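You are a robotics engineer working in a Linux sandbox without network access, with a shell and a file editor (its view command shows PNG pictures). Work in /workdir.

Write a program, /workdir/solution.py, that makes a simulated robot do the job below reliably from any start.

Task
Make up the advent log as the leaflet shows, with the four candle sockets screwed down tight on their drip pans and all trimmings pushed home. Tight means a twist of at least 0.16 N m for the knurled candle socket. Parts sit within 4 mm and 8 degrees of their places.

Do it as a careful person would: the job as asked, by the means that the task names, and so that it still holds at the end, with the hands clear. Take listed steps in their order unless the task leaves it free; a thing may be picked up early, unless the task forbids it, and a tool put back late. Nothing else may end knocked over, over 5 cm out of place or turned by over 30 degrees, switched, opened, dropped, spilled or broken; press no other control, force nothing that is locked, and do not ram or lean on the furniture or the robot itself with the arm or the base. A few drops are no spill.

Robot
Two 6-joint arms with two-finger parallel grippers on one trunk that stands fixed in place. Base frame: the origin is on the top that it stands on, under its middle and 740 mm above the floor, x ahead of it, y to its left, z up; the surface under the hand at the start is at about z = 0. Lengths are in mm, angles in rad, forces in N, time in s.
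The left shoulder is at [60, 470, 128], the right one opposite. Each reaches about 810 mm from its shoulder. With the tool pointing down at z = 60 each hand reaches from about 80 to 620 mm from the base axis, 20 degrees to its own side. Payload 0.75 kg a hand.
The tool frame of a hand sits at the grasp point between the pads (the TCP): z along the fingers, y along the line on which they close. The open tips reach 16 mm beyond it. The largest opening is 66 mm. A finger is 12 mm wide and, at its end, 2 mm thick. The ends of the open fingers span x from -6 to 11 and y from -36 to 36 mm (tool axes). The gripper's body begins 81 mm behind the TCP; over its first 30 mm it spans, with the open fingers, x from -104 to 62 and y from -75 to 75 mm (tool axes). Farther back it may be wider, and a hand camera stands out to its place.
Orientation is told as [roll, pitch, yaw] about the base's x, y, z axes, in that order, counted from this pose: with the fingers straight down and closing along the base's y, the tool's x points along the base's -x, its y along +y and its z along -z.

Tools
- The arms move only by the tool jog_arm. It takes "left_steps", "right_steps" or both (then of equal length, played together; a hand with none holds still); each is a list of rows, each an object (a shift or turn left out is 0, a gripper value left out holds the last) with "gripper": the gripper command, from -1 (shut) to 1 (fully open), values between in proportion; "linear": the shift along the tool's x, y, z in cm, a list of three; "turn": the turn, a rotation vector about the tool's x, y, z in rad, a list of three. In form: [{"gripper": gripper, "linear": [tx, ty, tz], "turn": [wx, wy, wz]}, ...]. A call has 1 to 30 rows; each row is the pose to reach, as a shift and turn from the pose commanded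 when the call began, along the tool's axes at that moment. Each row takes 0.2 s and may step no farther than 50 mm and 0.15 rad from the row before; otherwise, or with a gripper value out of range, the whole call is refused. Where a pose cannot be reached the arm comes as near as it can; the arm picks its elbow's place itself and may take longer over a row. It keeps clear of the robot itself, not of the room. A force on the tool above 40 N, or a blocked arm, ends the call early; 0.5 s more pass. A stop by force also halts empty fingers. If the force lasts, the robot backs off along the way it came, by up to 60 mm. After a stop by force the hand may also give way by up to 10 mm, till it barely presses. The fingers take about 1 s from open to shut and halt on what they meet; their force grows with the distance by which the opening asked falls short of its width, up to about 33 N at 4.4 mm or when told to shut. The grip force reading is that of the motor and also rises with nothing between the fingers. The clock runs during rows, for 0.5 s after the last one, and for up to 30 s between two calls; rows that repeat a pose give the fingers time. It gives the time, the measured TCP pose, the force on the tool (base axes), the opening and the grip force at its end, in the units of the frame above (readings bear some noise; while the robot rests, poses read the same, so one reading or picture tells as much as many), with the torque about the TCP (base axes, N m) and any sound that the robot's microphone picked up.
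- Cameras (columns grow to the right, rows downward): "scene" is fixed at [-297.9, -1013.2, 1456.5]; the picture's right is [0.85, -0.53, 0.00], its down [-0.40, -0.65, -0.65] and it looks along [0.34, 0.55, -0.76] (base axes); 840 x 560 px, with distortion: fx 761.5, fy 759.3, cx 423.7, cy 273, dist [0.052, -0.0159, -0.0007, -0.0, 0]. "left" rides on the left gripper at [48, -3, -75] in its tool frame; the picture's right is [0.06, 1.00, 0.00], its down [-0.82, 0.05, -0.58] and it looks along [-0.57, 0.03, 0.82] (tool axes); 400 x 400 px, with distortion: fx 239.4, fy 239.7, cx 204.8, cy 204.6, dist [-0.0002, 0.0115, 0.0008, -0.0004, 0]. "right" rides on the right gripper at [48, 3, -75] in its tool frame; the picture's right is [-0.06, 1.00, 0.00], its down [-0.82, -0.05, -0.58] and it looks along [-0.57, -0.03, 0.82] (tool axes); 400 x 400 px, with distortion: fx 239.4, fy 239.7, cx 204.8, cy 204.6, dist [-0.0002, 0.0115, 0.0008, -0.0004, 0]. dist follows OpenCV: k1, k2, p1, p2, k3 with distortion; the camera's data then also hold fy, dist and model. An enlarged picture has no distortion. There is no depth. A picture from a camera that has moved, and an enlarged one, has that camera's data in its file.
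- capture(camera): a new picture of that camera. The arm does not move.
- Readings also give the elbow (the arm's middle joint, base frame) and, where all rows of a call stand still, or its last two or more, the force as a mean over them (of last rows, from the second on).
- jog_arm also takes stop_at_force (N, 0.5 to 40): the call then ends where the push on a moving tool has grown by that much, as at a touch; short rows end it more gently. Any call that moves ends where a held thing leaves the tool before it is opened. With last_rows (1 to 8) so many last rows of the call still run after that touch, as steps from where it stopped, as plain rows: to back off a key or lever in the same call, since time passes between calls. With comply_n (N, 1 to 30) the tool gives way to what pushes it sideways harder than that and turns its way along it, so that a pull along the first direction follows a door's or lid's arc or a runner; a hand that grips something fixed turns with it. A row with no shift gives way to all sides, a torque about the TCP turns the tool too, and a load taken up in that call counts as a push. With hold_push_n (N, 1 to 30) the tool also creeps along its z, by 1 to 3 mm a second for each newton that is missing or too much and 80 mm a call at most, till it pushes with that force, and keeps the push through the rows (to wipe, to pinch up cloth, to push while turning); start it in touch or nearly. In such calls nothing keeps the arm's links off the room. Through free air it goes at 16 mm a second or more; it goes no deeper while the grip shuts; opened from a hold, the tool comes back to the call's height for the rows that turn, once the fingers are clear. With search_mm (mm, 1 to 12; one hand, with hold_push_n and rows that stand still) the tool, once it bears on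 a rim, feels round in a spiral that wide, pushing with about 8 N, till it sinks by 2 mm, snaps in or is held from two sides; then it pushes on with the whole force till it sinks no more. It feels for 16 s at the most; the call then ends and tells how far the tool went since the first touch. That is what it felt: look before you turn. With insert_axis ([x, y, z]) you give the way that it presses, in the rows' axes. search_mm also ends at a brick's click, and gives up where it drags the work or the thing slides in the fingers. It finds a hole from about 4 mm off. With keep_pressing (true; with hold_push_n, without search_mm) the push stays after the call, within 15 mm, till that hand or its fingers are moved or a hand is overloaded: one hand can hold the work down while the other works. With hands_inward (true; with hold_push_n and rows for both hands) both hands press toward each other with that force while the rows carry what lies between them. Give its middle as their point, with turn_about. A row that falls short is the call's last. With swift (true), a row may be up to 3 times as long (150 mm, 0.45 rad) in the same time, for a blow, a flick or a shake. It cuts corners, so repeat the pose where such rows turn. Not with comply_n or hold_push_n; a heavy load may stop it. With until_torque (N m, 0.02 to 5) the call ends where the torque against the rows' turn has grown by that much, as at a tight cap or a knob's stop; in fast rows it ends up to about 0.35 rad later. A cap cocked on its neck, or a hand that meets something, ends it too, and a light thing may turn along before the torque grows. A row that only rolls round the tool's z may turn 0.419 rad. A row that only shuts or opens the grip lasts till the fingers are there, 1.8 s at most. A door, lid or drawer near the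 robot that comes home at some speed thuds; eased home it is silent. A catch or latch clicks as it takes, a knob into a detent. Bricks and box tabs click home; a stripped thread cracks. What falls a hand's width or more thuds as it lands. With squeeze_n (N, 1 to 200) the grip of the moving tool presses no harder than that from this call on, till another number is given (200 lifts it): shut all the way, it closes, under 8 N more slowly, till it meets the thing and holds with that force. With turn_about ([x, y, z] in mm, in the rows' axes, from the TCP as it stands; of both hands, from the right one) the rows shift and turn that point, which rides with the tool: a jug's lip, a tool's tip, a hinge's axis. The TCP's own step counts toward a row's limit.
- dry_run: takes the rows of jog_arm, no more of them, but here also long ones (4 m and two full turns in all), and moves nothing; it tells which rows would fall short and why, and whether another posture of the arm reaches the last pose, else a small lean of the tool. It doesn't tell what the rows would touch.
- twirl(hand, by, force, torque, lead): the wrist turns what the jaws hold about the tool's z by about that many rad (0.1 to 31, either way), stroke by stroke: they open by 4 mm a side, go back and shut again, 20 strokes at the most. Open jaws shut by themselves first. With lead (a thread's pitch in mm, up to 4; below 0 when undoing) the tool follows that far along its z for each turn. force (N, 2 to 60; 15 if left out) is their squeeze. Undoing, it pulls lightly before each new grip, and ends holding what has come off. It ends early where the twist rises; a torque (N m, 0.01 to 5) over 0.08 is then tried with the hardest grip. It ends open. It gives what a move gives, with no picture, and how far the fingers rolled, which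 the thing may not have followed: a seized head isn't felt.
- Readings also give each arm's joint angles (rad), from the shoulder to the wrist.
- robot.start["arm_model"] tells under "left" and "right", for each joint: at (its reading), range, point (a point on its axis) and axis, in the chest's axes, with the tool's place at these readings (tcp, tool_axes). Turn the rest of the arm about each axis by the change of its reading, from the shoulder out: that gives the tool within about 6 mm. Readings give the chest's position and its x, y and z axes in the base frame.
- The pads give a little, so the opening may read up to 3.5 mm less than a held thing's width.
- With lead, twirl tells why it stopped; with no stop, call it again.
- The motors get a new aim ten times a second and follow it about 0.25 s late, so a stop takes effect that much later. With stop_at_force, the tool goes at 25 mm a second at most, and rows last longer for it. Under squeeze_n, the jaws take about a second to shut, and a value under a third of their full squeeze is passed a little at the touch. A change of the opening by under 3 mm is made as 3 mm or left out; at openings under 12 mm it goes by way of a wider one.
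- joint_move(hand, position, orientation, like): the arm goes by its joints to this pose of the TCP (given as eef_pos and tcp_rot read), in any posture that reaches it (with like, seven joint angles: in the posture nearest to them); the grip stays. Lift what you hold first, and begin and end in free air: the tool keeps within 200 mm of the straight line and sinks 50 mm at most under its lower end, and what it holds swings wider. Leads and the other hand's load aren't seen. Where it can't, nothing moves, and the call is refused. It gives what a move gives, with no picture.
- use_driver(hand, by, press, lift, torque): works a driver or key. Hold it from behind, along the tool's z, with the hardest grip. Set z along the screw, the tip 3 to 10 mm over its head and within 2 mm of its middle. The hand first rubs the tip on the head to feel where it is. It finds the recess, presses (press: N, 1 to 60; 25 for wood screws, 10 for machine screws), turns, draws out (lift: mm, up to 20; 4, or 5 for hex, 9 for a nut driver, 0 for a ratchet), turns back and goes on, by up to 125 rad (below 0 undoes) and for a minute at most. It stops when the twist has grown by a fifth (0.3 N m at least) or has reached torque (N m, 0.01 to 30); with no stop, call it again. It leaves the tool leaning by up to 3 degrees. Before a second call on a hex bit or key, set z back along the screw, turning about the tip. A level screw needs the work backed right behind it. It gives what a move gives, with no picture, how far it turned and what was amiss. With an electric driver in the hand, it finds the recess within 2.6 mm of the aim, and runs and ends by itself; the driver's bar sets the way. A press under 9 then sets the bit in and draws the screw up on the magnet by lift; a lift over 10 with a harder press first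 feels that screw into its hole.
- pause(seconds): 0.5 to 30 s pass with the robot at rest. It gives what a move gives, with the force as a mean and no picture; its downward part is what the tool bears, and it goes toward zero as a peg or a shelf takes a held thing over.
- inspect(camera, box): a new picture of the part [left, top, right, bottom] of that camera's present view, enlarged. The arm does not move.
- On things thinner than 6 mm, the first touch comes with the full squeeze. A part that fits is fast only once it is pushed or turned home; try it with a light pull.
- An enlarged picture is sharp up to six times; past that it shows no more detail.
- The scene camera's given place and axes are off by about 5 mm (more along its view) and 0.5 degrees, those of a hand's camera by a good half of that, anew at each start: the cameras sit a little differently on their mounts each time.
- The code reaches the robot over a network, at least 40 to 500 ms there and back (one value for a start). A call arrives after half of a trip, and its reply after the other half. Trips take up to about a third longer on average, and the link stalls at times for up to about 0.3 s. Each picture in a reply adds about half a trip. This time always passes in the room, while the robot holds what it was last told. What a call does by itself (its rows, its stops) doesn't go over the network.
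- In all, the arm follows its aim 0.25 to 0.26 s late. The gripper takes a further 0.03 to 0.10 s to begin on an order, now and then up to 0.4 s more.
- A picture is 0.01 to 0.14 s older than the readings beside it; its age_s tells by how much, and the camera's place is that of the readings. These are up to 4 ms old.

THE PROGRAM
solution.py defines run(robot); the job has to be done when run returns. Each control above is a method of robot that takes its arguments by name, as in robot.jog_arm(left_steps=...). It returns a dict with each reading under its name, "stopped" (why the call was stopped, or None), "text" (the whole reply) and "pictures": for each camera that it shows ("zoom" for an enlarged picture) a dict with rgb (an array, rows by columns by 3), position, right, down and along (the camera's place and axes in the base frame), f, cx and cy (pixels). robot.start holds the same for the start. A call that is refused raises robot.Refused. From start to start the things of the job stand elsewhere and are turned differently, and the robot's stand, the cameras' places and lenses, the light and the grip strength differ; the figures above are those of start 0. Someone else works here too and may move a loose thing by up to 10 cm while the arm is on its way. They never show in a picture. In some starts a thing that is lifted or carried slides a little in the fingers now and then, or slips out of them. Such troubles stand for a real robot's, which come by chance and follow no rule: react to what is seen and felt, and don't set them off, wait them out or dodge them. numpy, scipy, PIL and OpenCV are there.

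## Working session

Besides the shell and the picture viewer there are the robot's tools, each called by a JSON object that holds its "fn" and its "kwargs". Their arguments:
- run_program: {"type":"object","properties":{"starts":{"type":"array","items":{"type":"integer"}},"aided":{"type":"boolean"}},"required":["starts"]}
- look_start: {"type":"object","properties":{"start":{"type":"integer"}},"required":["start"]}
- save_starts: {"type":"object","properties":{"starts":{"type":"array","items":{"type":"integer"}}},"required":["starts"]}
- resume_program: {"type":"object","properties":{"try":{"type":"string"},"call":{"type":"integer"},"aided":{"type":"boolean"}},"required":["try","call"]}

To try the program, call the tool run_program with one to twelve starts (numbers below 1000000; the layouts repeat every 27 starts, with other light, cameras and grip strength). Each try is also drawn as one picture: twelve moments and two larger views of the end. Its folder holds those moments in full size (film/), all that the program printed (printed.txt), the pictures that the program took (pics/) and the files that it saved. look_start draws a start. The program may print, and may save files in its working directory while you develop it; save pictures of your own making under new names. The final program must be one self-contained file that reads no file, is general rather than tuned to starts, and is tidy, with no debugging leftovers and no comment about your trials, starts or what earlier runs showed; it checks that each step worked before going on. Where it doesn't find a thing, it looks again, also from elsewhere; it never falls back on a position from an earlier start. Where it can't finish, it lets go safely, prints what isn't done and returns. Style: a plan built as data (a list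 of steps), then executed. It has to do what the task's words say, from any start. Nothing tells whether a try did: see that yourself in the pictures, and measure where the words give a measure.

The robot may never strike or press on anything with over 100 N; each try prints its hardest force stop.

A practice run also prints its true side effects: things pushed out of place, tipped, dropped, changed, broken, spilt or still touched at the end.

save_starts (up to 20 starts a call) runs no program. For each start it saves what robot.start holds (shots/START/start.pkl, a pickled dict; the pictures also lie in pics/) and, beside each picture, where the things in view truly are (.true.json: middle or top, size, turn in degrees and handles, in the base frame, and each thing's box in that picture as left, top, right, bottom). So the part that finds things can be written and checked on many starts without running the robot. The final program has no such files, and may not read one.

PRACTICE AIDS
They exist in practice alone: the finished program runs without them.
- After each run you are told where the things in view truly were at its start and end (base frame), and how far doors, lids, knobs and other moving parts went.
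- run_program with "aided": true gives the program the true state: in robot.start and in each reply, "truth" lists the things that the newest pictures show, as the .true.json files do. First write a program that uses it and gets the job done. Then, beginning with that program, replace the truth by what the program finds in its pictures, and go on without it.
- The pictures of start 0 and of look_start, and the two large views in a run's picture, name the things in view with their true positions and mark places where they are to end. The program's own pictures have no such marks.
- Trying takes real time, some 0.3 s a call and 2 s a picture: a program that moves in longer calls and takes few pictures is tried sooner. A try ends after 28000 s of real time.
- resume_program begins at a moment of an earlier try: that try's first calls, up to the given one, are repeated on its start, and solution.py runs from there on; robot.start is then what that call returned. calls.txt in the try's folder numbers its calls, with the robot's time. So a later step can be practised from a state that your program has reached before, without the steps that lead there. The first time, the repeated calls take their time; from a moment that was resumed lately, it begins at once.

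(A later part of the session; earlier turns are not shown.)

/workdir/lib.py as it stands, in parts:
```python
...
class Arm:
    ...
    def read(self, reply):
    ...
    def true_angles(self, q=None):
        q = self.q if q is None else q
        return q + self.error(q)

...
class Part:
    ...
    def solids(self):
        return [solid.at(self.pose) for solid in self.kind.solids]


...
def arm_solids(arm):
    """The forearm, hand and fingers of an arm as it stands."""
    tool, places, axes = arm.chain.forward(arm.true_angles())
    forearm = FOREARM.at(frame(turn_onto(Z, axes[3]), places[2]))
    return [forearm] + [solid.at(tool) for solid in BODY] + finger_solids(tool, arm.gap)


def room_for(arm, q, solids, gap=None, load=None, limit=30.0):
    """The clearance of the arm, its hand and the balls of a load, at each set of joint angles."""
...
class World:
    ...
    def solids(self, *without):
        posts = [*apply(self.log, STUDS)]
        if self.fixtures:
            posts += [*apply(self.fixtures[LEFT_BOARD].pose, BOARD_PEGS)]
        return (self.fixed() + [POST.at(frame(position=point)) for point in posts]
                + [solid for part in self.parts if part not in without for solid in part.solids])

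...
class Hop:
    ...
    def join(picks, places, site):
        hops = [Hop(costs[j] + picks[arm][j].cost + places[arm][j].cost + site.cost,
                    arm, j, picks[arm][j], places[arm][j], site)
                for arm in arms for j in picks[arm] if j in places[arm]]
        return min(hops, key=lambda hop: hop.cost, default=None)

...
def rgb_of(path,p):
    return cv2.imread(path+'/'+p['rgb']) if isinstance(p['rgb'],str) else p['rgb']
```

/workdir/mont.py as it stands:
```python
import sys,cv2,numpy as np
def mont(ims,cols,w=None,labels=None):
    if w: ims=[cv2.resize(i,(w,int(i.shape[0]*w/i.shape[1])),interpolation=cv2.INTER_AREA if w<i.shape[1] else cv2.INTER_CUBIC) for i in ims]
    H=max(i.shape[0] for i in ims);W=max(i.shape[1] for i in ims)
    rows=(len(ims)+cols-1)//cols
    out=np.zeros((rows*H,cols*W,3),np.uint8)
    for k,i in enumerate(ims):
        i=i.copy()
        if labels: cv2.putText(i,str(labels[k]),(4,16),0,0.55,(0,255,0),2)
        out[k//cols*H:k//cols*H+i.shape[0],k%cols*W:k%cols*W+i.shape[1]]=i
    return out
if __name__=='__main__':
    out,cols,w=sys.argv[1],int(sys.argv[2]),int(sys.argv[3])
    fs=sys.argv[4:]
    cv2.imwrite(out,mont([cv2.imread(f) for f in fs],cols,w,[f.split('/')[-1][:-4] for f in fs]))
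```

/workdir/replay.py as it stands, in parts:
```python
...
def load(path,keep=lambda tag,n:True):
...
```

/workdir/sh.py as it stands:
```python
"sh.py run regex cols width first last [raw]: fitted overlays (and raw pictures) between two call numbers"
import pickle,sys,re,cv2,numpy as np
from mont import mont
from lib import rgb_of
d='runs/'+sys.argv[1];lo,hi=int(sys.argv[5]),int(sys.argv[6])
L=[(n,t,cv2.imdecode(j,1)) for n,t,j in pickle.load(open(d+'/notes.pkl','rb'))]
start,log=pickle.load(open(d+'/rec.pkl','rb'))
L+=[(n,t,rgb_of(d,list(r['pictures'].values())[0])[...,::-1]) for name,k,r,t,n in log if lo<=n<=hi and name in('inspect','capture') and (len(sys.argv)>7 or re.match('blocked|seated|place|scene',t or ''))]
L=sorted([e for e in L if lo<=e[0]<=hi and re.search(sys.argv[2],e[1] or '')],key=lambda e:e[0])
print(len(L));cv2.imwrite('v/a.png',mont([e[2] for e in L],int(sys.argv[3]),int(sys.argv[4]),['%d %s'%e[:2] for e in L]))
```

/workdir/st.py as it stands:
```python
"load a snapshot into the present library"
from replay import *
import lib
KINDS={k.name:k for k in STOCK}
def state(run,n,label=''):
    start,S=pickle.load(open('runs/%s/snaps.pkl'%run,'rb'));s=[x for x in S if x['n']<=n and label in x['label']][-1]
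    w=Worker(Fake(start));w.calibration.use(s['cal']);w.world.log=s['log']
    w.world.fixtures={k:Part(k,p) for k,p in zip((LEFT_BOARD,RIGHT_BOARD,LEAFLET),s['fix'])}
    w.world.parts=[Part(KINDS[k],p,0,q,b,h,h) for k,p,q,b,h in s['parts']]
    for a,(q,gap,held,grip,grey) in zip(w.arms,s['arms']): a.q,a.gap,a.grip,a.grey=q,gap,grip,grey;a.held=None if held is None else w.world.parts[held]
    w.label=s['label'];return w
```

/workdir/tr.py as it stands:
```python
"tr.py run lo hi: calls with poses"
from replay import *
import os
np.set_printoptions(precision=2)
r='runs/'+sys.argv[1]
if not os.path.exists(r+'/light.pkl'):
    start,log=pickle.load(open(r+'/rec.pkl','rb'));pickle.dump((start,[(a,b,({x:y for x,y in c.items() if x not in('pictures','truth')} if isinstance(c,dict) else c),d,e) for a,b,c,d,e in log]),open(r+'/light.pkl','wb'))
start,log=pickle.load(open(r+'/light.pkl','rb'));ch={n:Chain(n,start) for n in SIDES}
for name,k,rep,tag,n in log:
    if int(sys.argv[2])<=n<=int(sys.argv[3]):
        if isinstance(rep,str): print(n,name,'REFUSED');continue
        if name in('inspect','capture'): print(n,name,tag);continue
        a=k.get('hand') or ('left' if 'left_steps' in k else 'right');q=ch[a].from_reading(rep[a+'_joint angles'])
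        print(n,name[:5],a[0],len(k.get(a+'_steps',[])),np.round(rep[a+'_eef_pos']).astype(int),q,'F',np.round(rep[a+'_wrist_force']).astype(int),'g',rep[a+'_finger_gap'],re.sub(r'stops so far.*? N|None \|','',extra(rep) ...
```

```bash
cd /workdir && python3 sh.py 027_start49 . 6 270 414 580 && awk '$1>=414 && $1<=580' runs/027_start49/log.txt | grep " reg \|stroke\|roll stop\|tighten" | cut -c1-200; python3 tr.py 027_start49 513 528
```

```text
38
432 752s    reg [0. 0.] 0.00 [[[-0.1, 0.4], [-0.4, 0.0], [0.4, 0.0], [-0.1, -0.2]], [[0.3, 0.4], [0.8, -0.6], [0.8, -1.0]]]
438 760s    reg [0. 0.] 0.00 [[[0.2, 0.6], [0.6, -0.5], [0.7, -0.9]], [[0.1, 0.7], [-0.3, 0.3], [0.6, 0.4], [0.1, 0.1]]]
446 777s    reg [ 3.8 -1.3] 0.20 [[[-1.2, -2.1], [0.3, -2.7], [-0.2, -1.6], [0.5, -1.9]], [[0.7, -0.1], [0.4, -0.2], [-0.0, -0.1], [1.4, -1.9], [0.6, -2.1]]]
453 786s    reg [-3.2  1.5] -0.15 [[[0.1, 0.6], [0.2, 0.3], [0.3, 0.0], [-0.2, -0.4], [-0.0, -0.6]], [[-0.3, 0.1], [0.3, -0.0], [-0.1, -0.4]]]
461 803s    reg [ 3.1 -1.4] 0.06 [[[-1.4, -1.9], [-0.3, -1.3], [0.4, -1.8]], [[0.3, -0.1], [0.1, -0.1], [-0.3, 0.1], [0.8, -1.6], [0.1, -1.6]]]
467 810s    reg [-3.   1.2] -0.09 [[[0.1, 0.5], [0.1, 0.3], [0.3, 0.1], [-0.2, -0.4], [-0.1, -0.6]], [[-0.4, 0.2], [0.2, 0.1], [-0.1, -0.3]]]
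476 829s    reg [ 2.1 -0.7] 0.15 [[[-0.9, -1.5], [0.1, -2.0], [-0.1, -1.1], [0.3, -1.5]], [[0.3, -0.1], [0.2, -0.2], [-0.0, -0.2], [0.8, -1.5], [0.4, -1.7]]]
482 837s    reg [-2.1  0.6] -0.14 [[[0.1, 0.6], [0.1, 0.4], [0.3, 0.1], [-0.2, -0.4], [-0.1, -0.6]], [[-0.4, 0.2], [0.2, 0.2], [-0.1, -0.2]]]
490 854s    reg [ 2.4 -0.7] 0.18 [[[-0.8, -1.7], [0.3, -2.2], [-0.1, -1.3], [0.4, -1.6]], [[0.5, -0.1], [0.4, -0.2], [0.1, -0.1], [1.1, -1.5], [0.6, -1.8]]]
496 862s    reg [-2.4  0.9] -0.17 [[[0.0, 0.5], [0.0, 0.3], [0.2, 0.1], [-0.3, -0.5], [-0.2, -0.7]], [[-0.4, 0.2], [0.1, 0.0], [-0.2, -0.3]]]
504 879s    reg [ 2.3 -0.8] 0.13 [[[-0.9, -1.4], [0.1, -1.9], [-0.1, -1.0], [0.3, -1.4]], [[0.3, -0.1], [0.2, -0.2], [-0.0, -0.2], [0.9, -1.6], [0.4, -1.8]]]
510 886s    reg [-2.3  0.8] -0.13 [[[0.2, 0.7], [0.2, 0.4], [0.4, 0.1], [-0.2, -0.4], [0.0, -0.5]], [[-0.2, 0.2], [0.3, 0.1], [-0.0, -0.3]]]
518 903s    reg [ 2.5 -1. ] 0.14 [[[-1.0, -1.6], [0.1, -2.2], [-0.2, -1.2], [0.3, -1.5]], [[0.2, -0.2], [0.1, -0.2], [-0.2, -0.2], [0.9, -1.7], [0.4, -1.9]]]
522 914s   stroke T 0.03 [ 2.  -0.7 -0.2] gap 26.3
554 965s    reg [-2.4  0.9] -0.24 [[[-0.0, 0.5], [-0.2, 0.3], [0.9, 0.2], [0.6, 0.1]], [[1.3, 0.9], [0.8, 0.3], [0.5, -0.3]]]
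562 982s    reg [0. 0.] 0.00 [[[1.9, 0.3], [1.1, -0.2], [0.9, -0.9]], [[-1.4, 0.3], [-1.2, 0.2]]]
565 987s   stroke T -0.05 [-3.2  1.   0.2] gap 24.2
513 jog_a r 9 [387 -41  93] [ 0.89  0.65  1.05  0.09  1.38 -0.19] F [ -9 -11  -2] g 26.3  
514 jog_a r 1 [387 -41  93] [ 0.89  0.65  1.04  0.09  1.38 -0.19] F [-3 -2 -2] g 26.3  
515 inspect observe socket
516 joint l 0 [307 136 156] [-1.18 -0.04  2.03  0.75  0.82 -1.24] F [ 3 -9  0] g 41.6  
517 joint l 0 [382  70 108] [-0.79  0.22  2.1   0.9  -0.35  1.07] F [ 0 -2  4] g 41.6  
518 inspect observe socket
519 jog_a r 1 [387 -40  95] [ 0.89  0.65  1.04  0.09  1.39 -0.19] F [-6 -6 -4] g 26.3  
520 joint l 0 [466 366 209] [-0.4  -0.15  1.95  0.46  0.78  0.52] F [ 0 -1 -5] g 41.6  
521 joint l 0 [239 476 302] [-0.01 -0.52  1.81  0.04  1.91 -0.06] F [ 0  0 -6] g 41.6  
522 jog_a r 21 [389 -41  96] [0.88 0.65 1.04 0.09 1.38 2.25] F [4 5 1] g 26.3  
523 jog_a r 1 [389 -41  96] [0.88 0.65 1.04 0.09 1.38 2.25] F [-4 -5 -2] g 37.3  
524 jog_a r 13 [388 -41  94] [ 0.89  0.65  1.04  0.09  1.38 -2.75] F [7 8 2] g 37.3  
525 jog_a r 1 [388 -41  95] [ 0.89  0.65  1.04  0.09  1.38 -2.75] F [-1 -3 -3] g 0.0  
526 jog_a r 1 [388 -41  95] [ 0.89  0.65  1.04  0.09  1.38 -2.75] F [-2 -3 -3] g 0.0  
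527 jog_a r 1 [389 -41  95] [ 0.89  0.65  1.04  0.09  1.38 -2.75] F [-2 -1 -2] g 41.2  
528 jog_a r 11 [388 -45 157] [ 0.88  0.62  0.89  0.09  1.56 -2.75] F [ 0  0 -5] g 41.2  
```

View /workdir/v/a.png

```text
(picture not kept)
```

```bash
cd /workdir && cat > t.py <<'E'
from replay import *
p='runs/027_start49'
start,log=pickle.load(open(p+'/rec.pkl','rb'))
ims=[]
for name,k,r,tag,n in log:
    if name=='inspect' and n in range(433,470):
        pic=r['pictures']['zoom']
        print(n,k['box'],np.round(pic['position'],1),np.round(pic['along'],4),[(t['name'][:8],t.get('middle')) for t in r['truth'] if ('pan' in t['name'] or 'socket' in t['name']) and abs(t['middle'][1]+45)<20])
    if name=='inspect' and n in (532,536,540,554,562,576,580):
        print(n,[(t['name'][:8],t.get('middle')) for t in r['truth'] if ('pan' in t['name'] or 'socket' in t['name']) and abs(t['middle'][0]-390)<60 and t['middle'][1]<200])
E
python3 t.py
```

```text
Traceback (most recent call last):
  File "/workdir/t.py", line 8, in <module>
    print(n,k['box'],np.round(pic['position'],1),np.round(pic['along'],4),[(t['name'][:8],t.get('middle')) for t in r['truth'] if ('pan' in t['name'] or 'socket' in t['name']) and abs(t['middle'][1]+45)<20])
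                                                                                                                                                                                        ~^^^^^^^^^^
KeyError: 'middle'
```

```bash
cd /workdir && cat > t.py <<'E'
from replay import *
p='runs/027_start49'
start,log=pickle.load(open(p+'/rec.pkl','rb'))
first=True
for name,k,r,tag,n in log:
    if name=='inspect' and (n in range(433,470) or n in (532,536,540,554,562,576,580)):
        pic=r['pictures']['zoom']
        if first: print(r['truth'][:2]);first=False
        T=[(t['name'][:8],t.get('middle',t.get('top'))) for t in r['truth']]
        print(n,np.round(pic['position'],1),[t for t in T if t[1] is not None and abs(t[1][0]-390)<40 and abs(t[1][1]+45)<45])
E
python3 t.py
```

```text
[{'name': 'brass drip pan', 'centre': [384.0, 60.0, 42.0], 'size': [54.0, 54.0, 11.0], 'yaw': -101.0, 'tilt': 0, 'foot_top_z': [36.0, 47.0]}, {'name': 'red advent candle', 'centre': [262.0, 413.0, 56.0], 'size': [21.0, 21.0, 102.0], 'yaw': -90.0, 'tilt': 0, 'foot_top_z': [5.0, 107.0]}]
435 [495.4 225.6 204. ] []
438 [174.6  45.4 177.8] []
443 [174.1  44.5 176.7] []
446 [395.1 145.7 150.4] []
450 [399.4 144.4 153.4] []
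453 [180.3  42.8 181.2] []
458 [179.8  40.5 182.3] []
461 [396.4 146.  150.7] []
464 [396.3 146.5 149.9] []
467 [180.7  42.8 181.6] []
536 [268.6 -48.6 198.4] []
540 [384.2  13.9 201.7] []
554 [555.9 118.  176.8] []
562 [289.  169.9 185.4] []
580 [ 479.7 -135.   207.3] []
```

```bash
cd /workdir && cat > t.py <<'E'
from replay import *
p='runs/027_start49'
start,log=pickle.load(open(p+'/rec.pkl','rb'))
for name,k,r,tag,n in log:
    if name=='inspect' and (n in range(425,582)):
        pic=r['pictures']['zoom']
        T=[(t['name'][:8],t.get('centre'),t.get('tilt')) for t in r['truth']]
        print(n,np.round(pic['position']),[t for t in T if t[1] is not None and abs(t[1][0]-390)<40 and abs(t[1][1]+45)<45])
E
python3 t.py; python3 tr.py 027_start49 432 453
```

```text
429 [175.  43. 182.] [('brass dr', [385.0, -40.0, 42.0], 0)]
432 [495. 226. 204.] [('brass dr', [385.0, -40.0, 42.0], 0)]
435 [495. 226. 204.] [('brass dr', [385.0, -40.0, 42.0], 0)]
438 [175.  45. 178.] [('brass dr', [385.0, -40.0, 42.0], 0)]
443 [174.  44. 177.] [('brass dr', [385.0, -40.0, 42.0], 0)]
446 [395. 146. 150.] [('brass dr', [385.0, -40.0, 42.0], 0)]
450 [399. 144. 153.] [('brass dr', [385.0, -40.0, 42.0], 0)]
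453 [180.  43. 181.] [('brass dr', [385.0, -40.0, 42.0], 0)]
458 [180.  40. 182.] [('brass dr', [385.0, -40.0, 42.0], 0)]
461 [396. 146. 151.] [('brass dr', [385.0, -40.0, 42.0], 0)]
464 [396. 146. 150.] [('brass dr', [385.0, -40.0, 42.0], 0)]
467 [181.  43. 182.] [('brass dr', [385.0, -40.0, 42.0], 0)]
473 [180.  41. 182.] [('brass dr', [385.0, -40.0, 42.0], 0)]
476 [396. 146. 150.] [('brass dr', [385.0, -40.0, 42.0], 0)]
479 [396. 146. 149.] [('brass dr', [385.0, -40.0, 42.0], 0)]
482 [179.  43. 181.] [('brass dr', [385.0, -40.0, 42.0], 0)]
487 [179.  41. 182.] [('brass dr', [385.0, -40.0, 42.0], 0)]
490 [397. 145. 150.] [('brass dr', [385.0, -40.0, 42.0], 0)]
493 [397. 146. 150.] [('brass dr', [385.0, -40.0, 42.0], 0)]
496 [179.  44. 182.] [('brass dr', [385.0, -40.0, 42.0], 0)]
501 [179.  41. 182.] [('brass dr', [385.0, -40.0, 42.0], 0)]
504 [397. 146. 151.] [('brass dr', [385.0, -40.0, 42.0], 0)]
507 [397. 147. 150.] [('brass dr', [385.0, -40.0, 42.0], 0)]
510 [179.  43. 182.] [('brass dr', [385.0, -40.0, 42.0], 0)]
515 [179.  41. 182.] [('brass dr', [385.0, -40.0, 42.0], 0)]
518 [396. 146. 150.] [('brass dr', [385.0, -40.0, 42.0], 0)]
534 [ 440. -157.  202.] [('brass dr', [385.0, -40.0, 42.0], 0)]
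536 [269. -49. 198.] [('brass dr', [385.0, -40.0, 42.0], 0)]
540 [384.  14. 202.] [('brass dr', [385.0, -40.0, 42.0], 0)]
551 [294. 173. 179.] [('brass dr', [385.0, -40.0, 42.0], 0)]
554 [556. 118. 177.] [('brass dr', [385.0, -40.0, 42.0], 0)]
560 [561. 126. 146.] [('brass dr', [385.0, -40.0, 42.0], 0)]
562 [289. 170. 185.] [('brass dr', [385.0, -40.0, 42.0], 0)]
577 [277. -93. 202.] [('brass dr', [416.0, -10.0, 42.0], 0)]
580 [ 480. -135.  207.] [('brass dr', [416.0, -10.0, 42.0], 0)]
432 inspect observe socket
433 jog_a r 4 [386 -40  98] [ 0.9   0.67  0.99  0.07  1.44 -0.14] F [-6 -7 -1] g 26.3  
434 jog_a r 1 [385 -41  98] [ 0.9   0.67  0.99  0.07  1.44 -0.14] F [-1 -2 -2] g 26.3  
435 inspect observe socket
436 joint l 0 [423 177 210] [-0.38  0.18  1.61 -0.82  1.21  2.48] F [ 8 -5  0] g 41.6  
437 joint l 0 [256  21 153] [-1.4   0.26  1.64  0.75  1.02 -1.35] F [-1  5  0] g 41.6  
438 inspect observe socket
439 jog_a r 9 [386 -41  98] [ 0.89  0.64  1.05  0.09  1.38 -0.15] F [-4 -4  0] g 26.3  
440 jog_a r 30 [385 -42  94] [ 0.89  0.63  1.08  0.08  1.35 -0.15] F [11 13  1] g 26.3  
441 jog_a r 8 [386 -41  92] [ 0.89  0.64  1.07  0.08  1.36 -0.15] F [ -9 -12  -2] g 26.3  
442 jog_a r 1 [386 -40  94] [ 0.89  0.64  1.06  0.08  1.36 -0.15] F [-6 -6 -5] g 26.3  
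443 inspect observe socket
444 joint l 0 [304 139 151] [-1.18 -0.04  2.04  0.75  0.82 -1.24] F [ 3 -9  0] g 41.6  
445 joint l 0 [381  70 108] [-0.79  0.22  2.1   0.88 -0.35  1.09] F [ 1 -2  5] g 41.6  
446 inspect observe socket
447 jog_a r 6 [386 -41 108] [ 0.89  0.63  1.03  0.08  1.4  -0.15] F [ 0  2 -6] g 26.3  
448 jog_a r 1 [386 -41 106] [ 0.89  0.63  1.04  0.08  1.4  -0.15] F [ 7 10  2] g 26.3  
449 joint l 0 [385  68 112] [-0.79  0.22  2.09  0.89 -0.35  1.08] F [-6  6  2] g 41.6  
450 inspect observe socket
451 joint l 0 [309 139 157] [-1.17 -0.05  2.03  0.74  0.81 -1.22] F [ 1  0 -6] g 41.6  
452 joint l 0 [262  18 157] [-1.39  0.26  1.63  0.75  1.02 -1.35] F [ 0 10 -3] g 41.6  
453 inspect observe socket
```

```bash
cd /workdir && cat > t.py <<'E'
from st import *
import glob
for run in sorted(glob.glob('runs/027_start*')):
    run=run[5:]
    start,log=pickle.load(open('runs/'+run+'/rec.pkl','rb'))
    w=state(run,200);L,R=w.arms;out=[]
    for name,k,r,tag,n in log:
        if isinstance(r,str) or 'left_joint angles' not in r: continue
        L.held=R.held=None;L.read(r);R.read(r)
        if name=='jog_arm' and (tag or '').startswith('place'):
            c=max(room_for(L,L.true_angles(),arm_solids(R))[0],room_for(R,R.true_angles(),arm_solids(L))[0])
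            if c<17: out.append('%d:%.0f'%(n,c))
    print(run,' '.join(out))
E
python3 t.py
```

```text
027_start27 
027_start32 
027_start33 129:17
027_start37 
027_start44 
027_start47 
027_start49 2244:8
027_start51 
027_start52 
```

```bash
cd /workdir && cat > t.py <<'E'
from st import *
run='027_start49'
start,log=pickle.load(open('runs/'+run+'/rec.pkl','rb'))
w=state(run,430);L,R=w.arms;L.held=R.held=None;ims=[]
for name,k,r,tag,n in log:
    if isinstance(r,str) or 'left_joint angles' not in r: 
        if name!='inspect': continue
    else: L.read(r);R.read(r)
    if 436<=n<=468:
        print(n,name,'%.0f'%room_for(L,L.true_angles(),arm_solids(R),limit=100.)[0],'%.0f'%room_for(L,L.true_angles(),w.world.solids(),limit=100.)[0],L.q,L.force,R.force)
    if name=='inspect' and n in(438,443,453,458,446,450):
        ims.append((n,rgb_of('runs/'+run,r['pictures']['zoom'])[...,::-1]));print(k['box'])
cv2.imwrite('v/a.png',mont([i for n,i in ims],3,500,[str(n) for n,i in ims]))
E
python3 t.py
```

```text
436 joint_move 77 100 [-0.38  0.18  1.61 -0.82  1.21  2.48] [ 8.5 -5.   0.5] [-0.2 -1.6 -1.6]
437 joint_move 59 58 [-1.4   0.26  1.64  0.75  1.02 -1.35] [-0.6  5.3 -0.2] [-0.8 -0.4 -1.9]
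438 inspect 59 58 [-1.4   0.26  1.64  0.75  1.02 -1.35] [-0.6  5.3 -0.2] [-0.8 -0.4 -1.9]
[122, 78, 282, 238]
439 jog_arm 61 57 [-1.4   0.26  1.64  0.75  1.02 -1.36] [-0.7  4.3  1.4] [-3.8 -4.  -0.1]
440 jog_arm 60 56 [-1.4   0.26  1.64  0.75  1.02 -1.36] [-0.7  2.5  2.3] [10.9 13.2  0.8]
441 jog_arm 60 56 [-1.4   0.26  1.64  0.75  1.02 -1.36] [-0.5  2.4  1.6] [ -9.1 -12.5  -1.9]
442 jog_arm 60 56 [-1.4   0.26  1.64  0.75  1.02 -1.36] [-0.5  2.2  1.2] [-5.9 -5.7 -4.8]
443 inspect 60 56 [-1.4   0.26  1.64  0.75  1.02 -1.36] [-0.5  2.2  1.2] [-5.9 -5.7 -4.8]
[124, 79, 284, 239]
444 joint_move 77 86 [-1.18 -0.04  2.04  0.75  0.82 -1.24] [ 3.3 -8.7 -0.3] [-6.1 -6.1 -3.2]
445 joint_move 34 37 [-0.79  0.22  2.1   0.88 -0.35  1.09] [ 0.8 -1.8  4.6] [-3.2 -5.6 -3.6]
446 inspect 34 37 [-0.79  0.22  2.1   0.88 -0.35  1.09] [ 0.8 -1.8  4.6] [-3.2 -5.6 -3.6]
[105, 47, 309, 251]
447 jog_arm 36 36 [-0.79  0.22  2.1   0.87 -0.35  1.1 ] [ 0.7 -1.5  3.6] [ 0.3  1.5 -5.7]
448 jog_arm 36 35 [-0.79  0.22  2.1   0.87 -0.35  1.1 ] [-0.8 -1.1  2.6] [7.4 9.9 1.8]
449 joint_move 35 38 [-0.79  0.22  2.09  0.9  -0.35  1.08] [-6.4  6.4  1.8] [7.4 9.1 1.2]
450 inspect 35 38 [-0.79  0.22  2.09  0.9  -0.35  1.08] [-6.4  6.4  1.8] [7.4 9.1 1.2]
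[101, 49, 303, 251]
451 joint_move 72 92 [-1.17 -0.05  2.03  0.74  0.81 -1.22] [ 0.6  0.  -6. ] [5.1 6.4 0. ]
452 joint_move 54 61 [-1.39  0.26  1.63  0.75  1.02 -1.35] [-0.3  9.9 -2.7] [ 5.   7.2 -0.2]
453 inspect 54 61 [-1.39  0.26  1.63  0.75  1.02 -1.35] [-0.3  9.9 -2.7] [ 5.   7.2 -0.2]
[123, 71, 285, 233]
454 jog_arm 56 61 [-1.39  0.27  1.62  0.75  1.02 -1.35] [-0.4  9.  -0.9] [-1.9 -0.9  1.6]
455 jog_arm 56 60 [-1.39  0.27  1.62  0.75  1.02 -1.35] [-0.6  5.6 -0.3] [13.8 13.3  0. ]
456 jog_arm 57 60 [-1.39  0.27  1.62  0.75  1.02 -1.35] [-0.3  2.8 -0.4] [-7.1 -8.7  1.7]
457 jog_arm 57 60 [-1.39  0.27  1.62  0.75  1.02 -1.35] [-0.5  4.3 -0.2] [-4.5 -7.5 -2.3]
458 inspect 57 60 [-1.39  0.27  1.62  0.75  1.02 -1.35] [-0.5  4.3 -0.2] [-4.5 -7.5 -2.3]
[124, 68, 288, 232]
459 joint_move 77 91 [-1.17 -0.04  2.03  0.75  0.81 -1.25] [ 3.3 -8.8  0.4] [-5.  -5.2 -2.5]
460 joint_move 32 37 [-0.79  0.22  2.1   0.89 -0.35  1.08] [ 0.2 -2.1  3.5] [-3.7 -4.5 -1.8]
461 inspect 32 37 [-0.79  0.22  2.1   0.89 -0.35  1.08] [ 0.2 -2.1  3.5] [-3.7 -4.5 -1.8]
462 jog_arm 34 36 [-0.79  0.22  2.1   0.88 -0.35  1.09] [-1.  -1.6  4.1] [ 0.2  0.4 -5.7]
463 jog_arm 33 36 [-0.79  0.22  2.1   0.88 -0.35  1.09] [ 0.4 -1.   4.1] [7.6 9.  1.8]
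464 inspect 33 36 [-0.79  0.22  2.1   0.88 -0.35  1.09] [ 0.4 -1.   4.1] [7.6 9.  1.8]
465 joint_move 75 92 [-1.17 -0.05  2.04  0.75  0.81 -1.23] [ 1.   0.5 -5. ] [6.6 8.3 0. ]
466 joint_move 59 62 [-1.39  0.26  1.63  0.75  1.02 -1.34] [-1.2 10.8 -3.1] [6.3 7.2 0.5]
467 inspect 59 62 [-1.39  0.26  1.63  0.75  1.02 -1.34] [-1.2 10.8 -3.1] [6.3 7.2 0.5]
468 jog_arm 55 61 [-1.39  0.27  1.62  0.75  1.02 -1.35] [-1.2  9.5 -1.1] [1.3 1.5 3.3]
```

View /workdir/v/a.png

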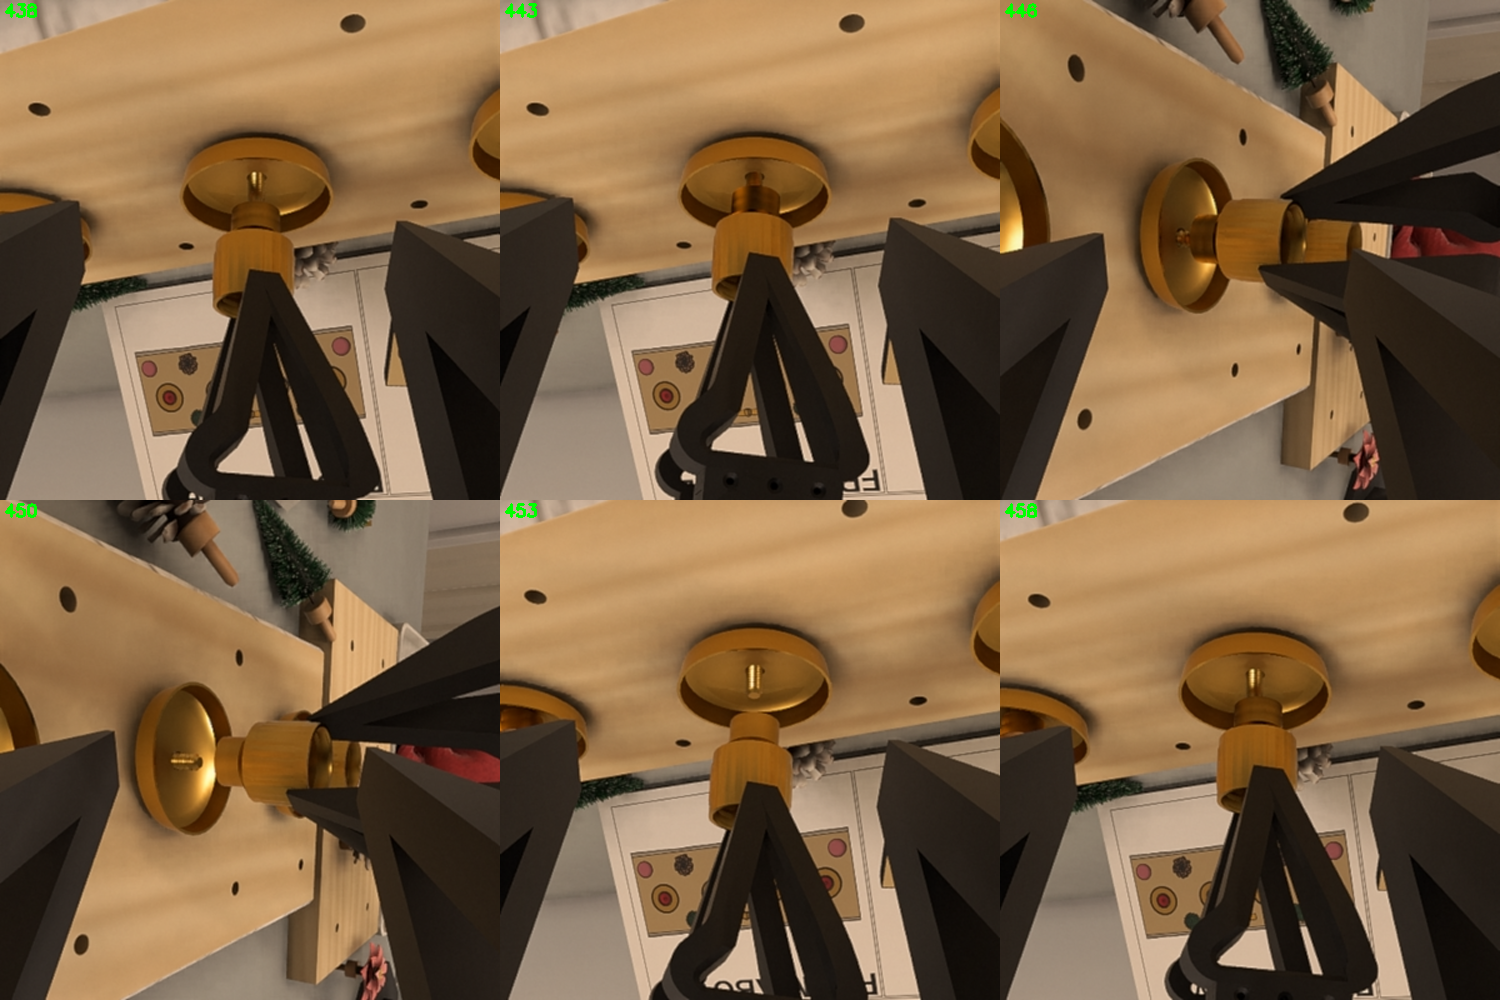

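```bash
cd /workdir && cat src/d_calib.py; python3 tr.py 027_start49 910 917; python3 tr.py 027_start49 929 934; grep -n "poinsettia\|NO HOP\|TROUBLE" runs/027_start49/log.txt | awk -F: '$1>330' | grep -v "found\|reg" | cut -c1-190 | tail -42
```

```text
# -------------------------------------------------------------- calibration

LOG_HOLES = np.array([[-50, -178, 0], [-50, -100, 0], [-50, 0, 0], [-50, 100, 0], [-50, 178, 0],
                      [50, -100, 0], [50, 0, 0], [50, 100, 0]], float)
LOG_HEIGHT = 36.2
LOG_LEAN = frame(turn(rad([-0.1, -0.3, 0])))


def disc(size):
    size = int(size) | 1
    return cv2.getStructuringElement(cv2.MORPH_ELLIPSE, (size, size))


def dark_dots(view, distance):
    """Pixel centres of drilled holes: small dark spots with bare wood all round."""
    width = 6.5 * view.f / distance
    rgb = cv2.GaussianBlur(view.rgb.astype("f"), (0, 0), 0.6)
    darkness = 1 - rgb[..., 0] / np.maximum(cv2.morphologyEx(rgb[..., 0], cv2.MORPH_CLOSE, disc(2 * width + 5)), 1)
    labels, _ = ndimage.label(darkness > 0.33)
    dots = []
    for label, (rows, columns) in enumerate(ndimage.find_objects(labels), 1):
        top, bottom, left, right = rows.start - 4, rows.stop + 4, columns.start - 4, columns.stop + 4
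        if min(top, left) < 0 or max(bottom, right) > len(rgb):
            continue
        window = np.s_[top:bottom, left:right]
        spot = (labels[window] == label).astype("u1")
        ring = rgb[window][cv2.dilate(spot, disc(9)) > cv2.dilate(spot, disc(5))]
        wood = (ring[:, 0] > 1.3 * ring[:, 2]) & (ring[:, 0] > 0.75 * np.median(ring[:, 0])) & (ring[:, 0] > 90)
        if spot.sum() < 3 or wood.mean() < 0.93 or darkness[window].max() < 0.42:
            continue
        weight = np.clip(darkness[window] - 0.08, 0, 0.45) * cv2.dilate(spot, disc(3))
        dots.append(np.add(ndimage.center_of_mass(weight)[::-1], (left, top)))
    return np.array(dots).reshape(-1, 2)


def match_pattern(points, pattern, near, reach, tolerance, swivel=0.35):
    """The flat pose, not far from `near`, that lays the most of a pattern on the points."""
    best, best_score = None, 0
    expected = apply(near, pattern)[:, :2]
    for (i, j), (k, m) in itertools.product(itertools.combinations(range(len(pattern)), 2),
                                            itertools.permutations(range(len(points)), 2)):
        a, b = expected[j] - expected[i], points[m, :2] - points[k, :2]
        yaw = math.atan2(a[0] * b[1] - a[1] * b[0], a @ b)
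        if abs(yaw) > swivel or abs(norm(a) - norm(b)) > tolerance:
            continue
        pose = frame(turn(Z * yaw) @ near[:3, :3], near[:3, 3])
        pose[:2, 3] += (points[k, :2] + points[m, :2]) / 2 - apply(pose, (pattern[i] + pattern[j]) / 2)[:2]
        shift = norm(pose[:3, 3] - near[:3, 3])
        misses = norm(apply(pose, pattern)[:, None, :2] - points[:, :2]).min(1)
        score = np.clip(1.5 - misses / tolerance, 0, 1).sum() - 0.3 * shift / reach
        if shift < reach and score > best_score:
            best, best_score = pose, score
    return best, best_score


class Calibration:
    """Finds the joints' zero errors, the cameras' mounts and the log's pose from pictures of its holes."""

    def __init__(self, arms):
        self.arms = list(arms)
        self.log = flat(375, 30, 0, LOG_HEIGHT)
        self.sightings = []
        self.values = np.zeros(3 + 22 * len(self.arms))

    def add(self, view):
        """Note the log's holes in a picture; gives how many were found."""
        dots = dark_dots(view, norm(view.pose[:3, 3] - self.log[:3, 3]))
        known = sum(seen.arm is view.arm for seen, _, _ in self.sightings)
        points = view.on_level(dots, self.log[2, 3])
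        reach, tolerance, least = (120, 12, 6) if known == 0 else (60, 9, 5) if known < 4 else (15, 4, 2)
        pose, _ = match_pattern(points, LOG_HOLES, self.log, reach, tolerance)
        if pose is None:
            return 0
        misses = norm(apply(pose, LOG_HOLES)[:, None] - points)
        found = misses.min(1) < 1.5 * tolerance
        if found.sum() < least:
            return 0
        self.sightings.append((view, LOG_HOLES[found], dots[misses.argmin(1)[found]]))
        self.solve()
        return found.sum()

    def use(self, values):
        self.log = flat(378 + 40 * values[0], 30 + 60 * values[1], 0.1 * values[2], LOG_HEIGHT) @ LOG_LEAN
        for arm, own in zip(self.arms, values[3:].reshape(-1, 22)):
            arm.zero = rad([0.8, 0.4, 0.4, 3, 2, 3]) * own[:6]
            arm.mount = nudged(arm.told_mount, np.r_[2.5 * own[6:9], rad(0.3) * own[9:12]])
            arm.flex = rad(own[12:15] * [0.02, 0.04, 0.1] + [0.036, -0.03, 0]) @ np.eye(6)[[1, 2, 4]]
            arm.gain = rad(own[15:17] * 0.08 - [0.16, 0.05]) @ np.eye(6)[[1, 2]]
            arm.chain.shoulder = arm.told.shoulder + own[17:20] * [2, 2.5, 1]
            arm.chain.footing = turn(np.r_[rad(0.15) * own[20:22], 0])

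    def misses(self, values):
        """How far each hole lies from where it is expected (mrad)."""
        self.use(values)
        misses = []
        for arm in self.arms:
            own = [sighting for sighting in self.sightings if sighting[0].arm is arm]
            if own:
                cameras = arm.chain.tool(arm.true_angles(np.array([view.q for view, _, _ in own]))) @ arm.mount
                for to_camera, (view, holes, dots) in zip(inverse(cameras) @ self.log, own):
                    local = apply(to_camera, holes)
                    misses.append(1000 * (local[:, :2] / local[:, 2:] - (dots - view.centre) / view.f))
        return np.concatenate(misses)

    def solve(self):
        def residuals(values):
            misses = self.misses(values) / 1.3
            return np.r_[(misses / (1 + (norm(misses)[:, None] / 3) ** 2) ** 0.25).ravel(), values]

        self.values = least_squares(residuals, self.values, method="lm", xtol=1e-4, ftol=1e-4).x
        self.use(self.values)
910 jog_a l 1 [253 363 123] [-0.59  0.08  2.    0.1   1.75  1.09] F [-6  3  0] g 41.6  
911 joint l 0 [191 369 101] [-1.   -0.41  2.47  0.3   1.33  1.52] F [ 4 -6  1] g 41.6  
912 jog_a l 3 [191 368  82] [-1.02 -0.37  2.51  0.31  1.25  1.49] F [1 0 5] g 41.6  
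913 inspect pick socket
914 jog_a l 5 [195 378  48] [-0.96 -0.3   2.59  0.34  1.1   1.49] F [-1 -2  4] g 41.6  left hand out of reach, approached as far as the arm can: row 4 (row 4: the arm would mee
915 jog_a l 8 [195 379  46] [-0.96 -0.29  2.59  0.34  1.09  1.49] F [ 0 -1  5] g 41.6  left hand out of reach, approached as far as the arm can: row 3 (row 3: the arm would mee
916 jog_a l 1 [192 373  63] [-0.99 -0.32  2.55  0.32  1.18  1.49] F [ 0  0 -6] g 41.6  
917 jog_a l 1 [192 372  65] [-0.99 -0.33  2.54  0.32  1.18  1.49] F [ 0  0 -7] g 0.0  
929 jog_a l 5 [183 364  81] [-1.33 -0.32  2.56  0.51  1.31 -2.04] F [ 0 -1  5] g 41.3  
930 inspect pick socket
931 jog_a l 5 [193 371  59] [-1.27 -0.27  2.62  0.56  1.19 -2.05] F [ 1 -3  6] g 41.1  left hand out of reach, approached as far as the arm can: row 4 (row 4: the arm would mee
932 jog_a l 10 [193 372  58] [-1.27 -0.27  2.62  0.56  1.19 -2.05] F [-1 -4  7] g 41.1  left hand out of reach, approached as far as the arm can: row 4 (row 4: the arm would mee
933 jog_a l 2 [182 363  82] [-1.33 -0.31  2.55  0.5   1.32 -2.04] F [ 1  1 -7] g 41.3  
934 jog_a l 1 [182 362  82] [-1.34 -0.31  2.55  0.5   1.32 -2.05] F [ 1  1 -5] g 0.0  
399:1677 2750s  TROUBLE no socket to be seen
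400:1770 2866s  TROUBLE no socket to be seen
409:1891 3034s  TROUBLE the socket has slipped out of the fingers
518:2235 3612s  TROUBLE the left arm cannot reach there
592:2398 3900s  TROUBLE the pine cone finds no way in
618:2486 4050s  TROUBLE the fingers missed the tree
628:2516 4103s  TROUBLE the right arm stopped in row 22 (right hand): the held thing left the tool; the commanded pose is now the measured one
796:2993 4910s  TROUBLE the tree finds no way in
867:3192 5251s JOB poinsettia -50 0
868:3197 5258s  sight poinsettia [ 215.3 -329.2   44.8] t0 q0.28 -> poinsettia [ 215.7 -328.9   43.6] t0 q0.33
874:3216 5288s   observe poinsettia [349.7  23.1  98.1] t4 q0.20 foot change [-1.4  1.  -2.8] axis change 3.8 at [ 1.   3.7 20.3]
880:3227 5311s   observe poinsettia [346.1  19.5  70. ] t2 q0.10 foot change [ 1.6 -2.3  0.2] axis change 2.3 at [ 6.   7.8 -7.9]
882:3234 5319s   observe poinsettia [344.6  14.1  83.1] t2 q0.12 foot change [-1.3  1.1 -0.5] axis change 3.7 at [-1.4 -5.   5.1]
888:3245 5342s   observe poinsettia [347.5  20.9  74.4] t2 q0.13 foot change [ 0.   0.6 -0.9] axis change 2.3 at [ 0.1  1.4 -3.5]
890:3250 5349s   observe poinsettia [345.1  22.4  88.3] t3 q0.15 foot change [-1.7  0.2  1.3] axis change 3.7 at [-0.  -0.6 10.4]
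894:3257 5365s   observe poinsettia [344.4  19.6  77. ] t5 q0.19 foot change [2.5 2.1 0.4] axis change 4.4 at [ 2.1  1.3 -0.8]
896:3263 5373s   observe poinsettia [343.5  17.6  90. ] t5 q0.14 foot change [ 0.5 -0.7  0.9] axis change 1.0 at [ 0.6  1.2 12.3]
902:3275 5398s   observe poinsettia [344.4  19.6  73.5] t3 q0.01 foot change [-2.1  0.5 -1.3] axis change 2.7 at [-2.   1.4 -4.4]
904:3280 5405s   observe poinsettia [344.2  21.3  94.5] t3 q0.21 foot change [ 3.  -0.6  1.5] axis change 5.9 at [ 1.5  0.8 16.6]
912:3291 5431s   observe poinsettia [345.5  20.2  78. ] t5 q0.14 foot change [ 1.8  3.3 -1.6] axis change 4.7 at [1.8 1.5 0.3]
914:3296 5438s   observe poinsettia [345.4  21.7  90.9] t5 q0.20 foot change [0.5 1.4 1.1] axis change 1.0 at [ 2.2  2.6 13.1]
918:3303 5456s   observe poinsettia [347.2  20.1  76. ] t8 q0.18 foot change [ 4.8  2.9 -0.3] axis change 7.8 at [ 5.4  2.7 -1.5]
920:3308 5463s   observe poinsettia [346.4  19.4  89.8] t11 q0.20 foot change [-0.2  1.8 -0.5] axis change 2.8 at [ 5.   4.1 12.6]
921:3308 5463s  TROUBLE the poinsettia sits too askew in the fingers
922:3326 5496s  sight poinsettia [ 220.3 -119.5   24.8] t61 q0.33 -> poinsettia [ 218.6 -121.6   -1.8] t0 q0.00
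929:3431 5634s  sight poinsettia [352.8 489.1  -0.7] t55 q0.13 -> poinsettia [355.2 485.6 -10.4] t61 q0.31
930:3431 5634s  NO HOP
977:3528 5803s JOB poinsettia -50 0
978:3533 5810s  sight poinsettia [355.2 485.6 -10.4] t61 q0.31 -> poinsettia [357.5 484.7 -10.4] t61 q0.39
979:3533 5810s  NO HOP
980:3533 5810s JOB poinsettia -50 0
981:3536 5822s  sight poinsettia [357.5 484.7 -10.4] t61 q0.39 -> poinsettia [357.8 484.4 -11.1] t61 q0.39
982:3536 5822s  NO HOP
```

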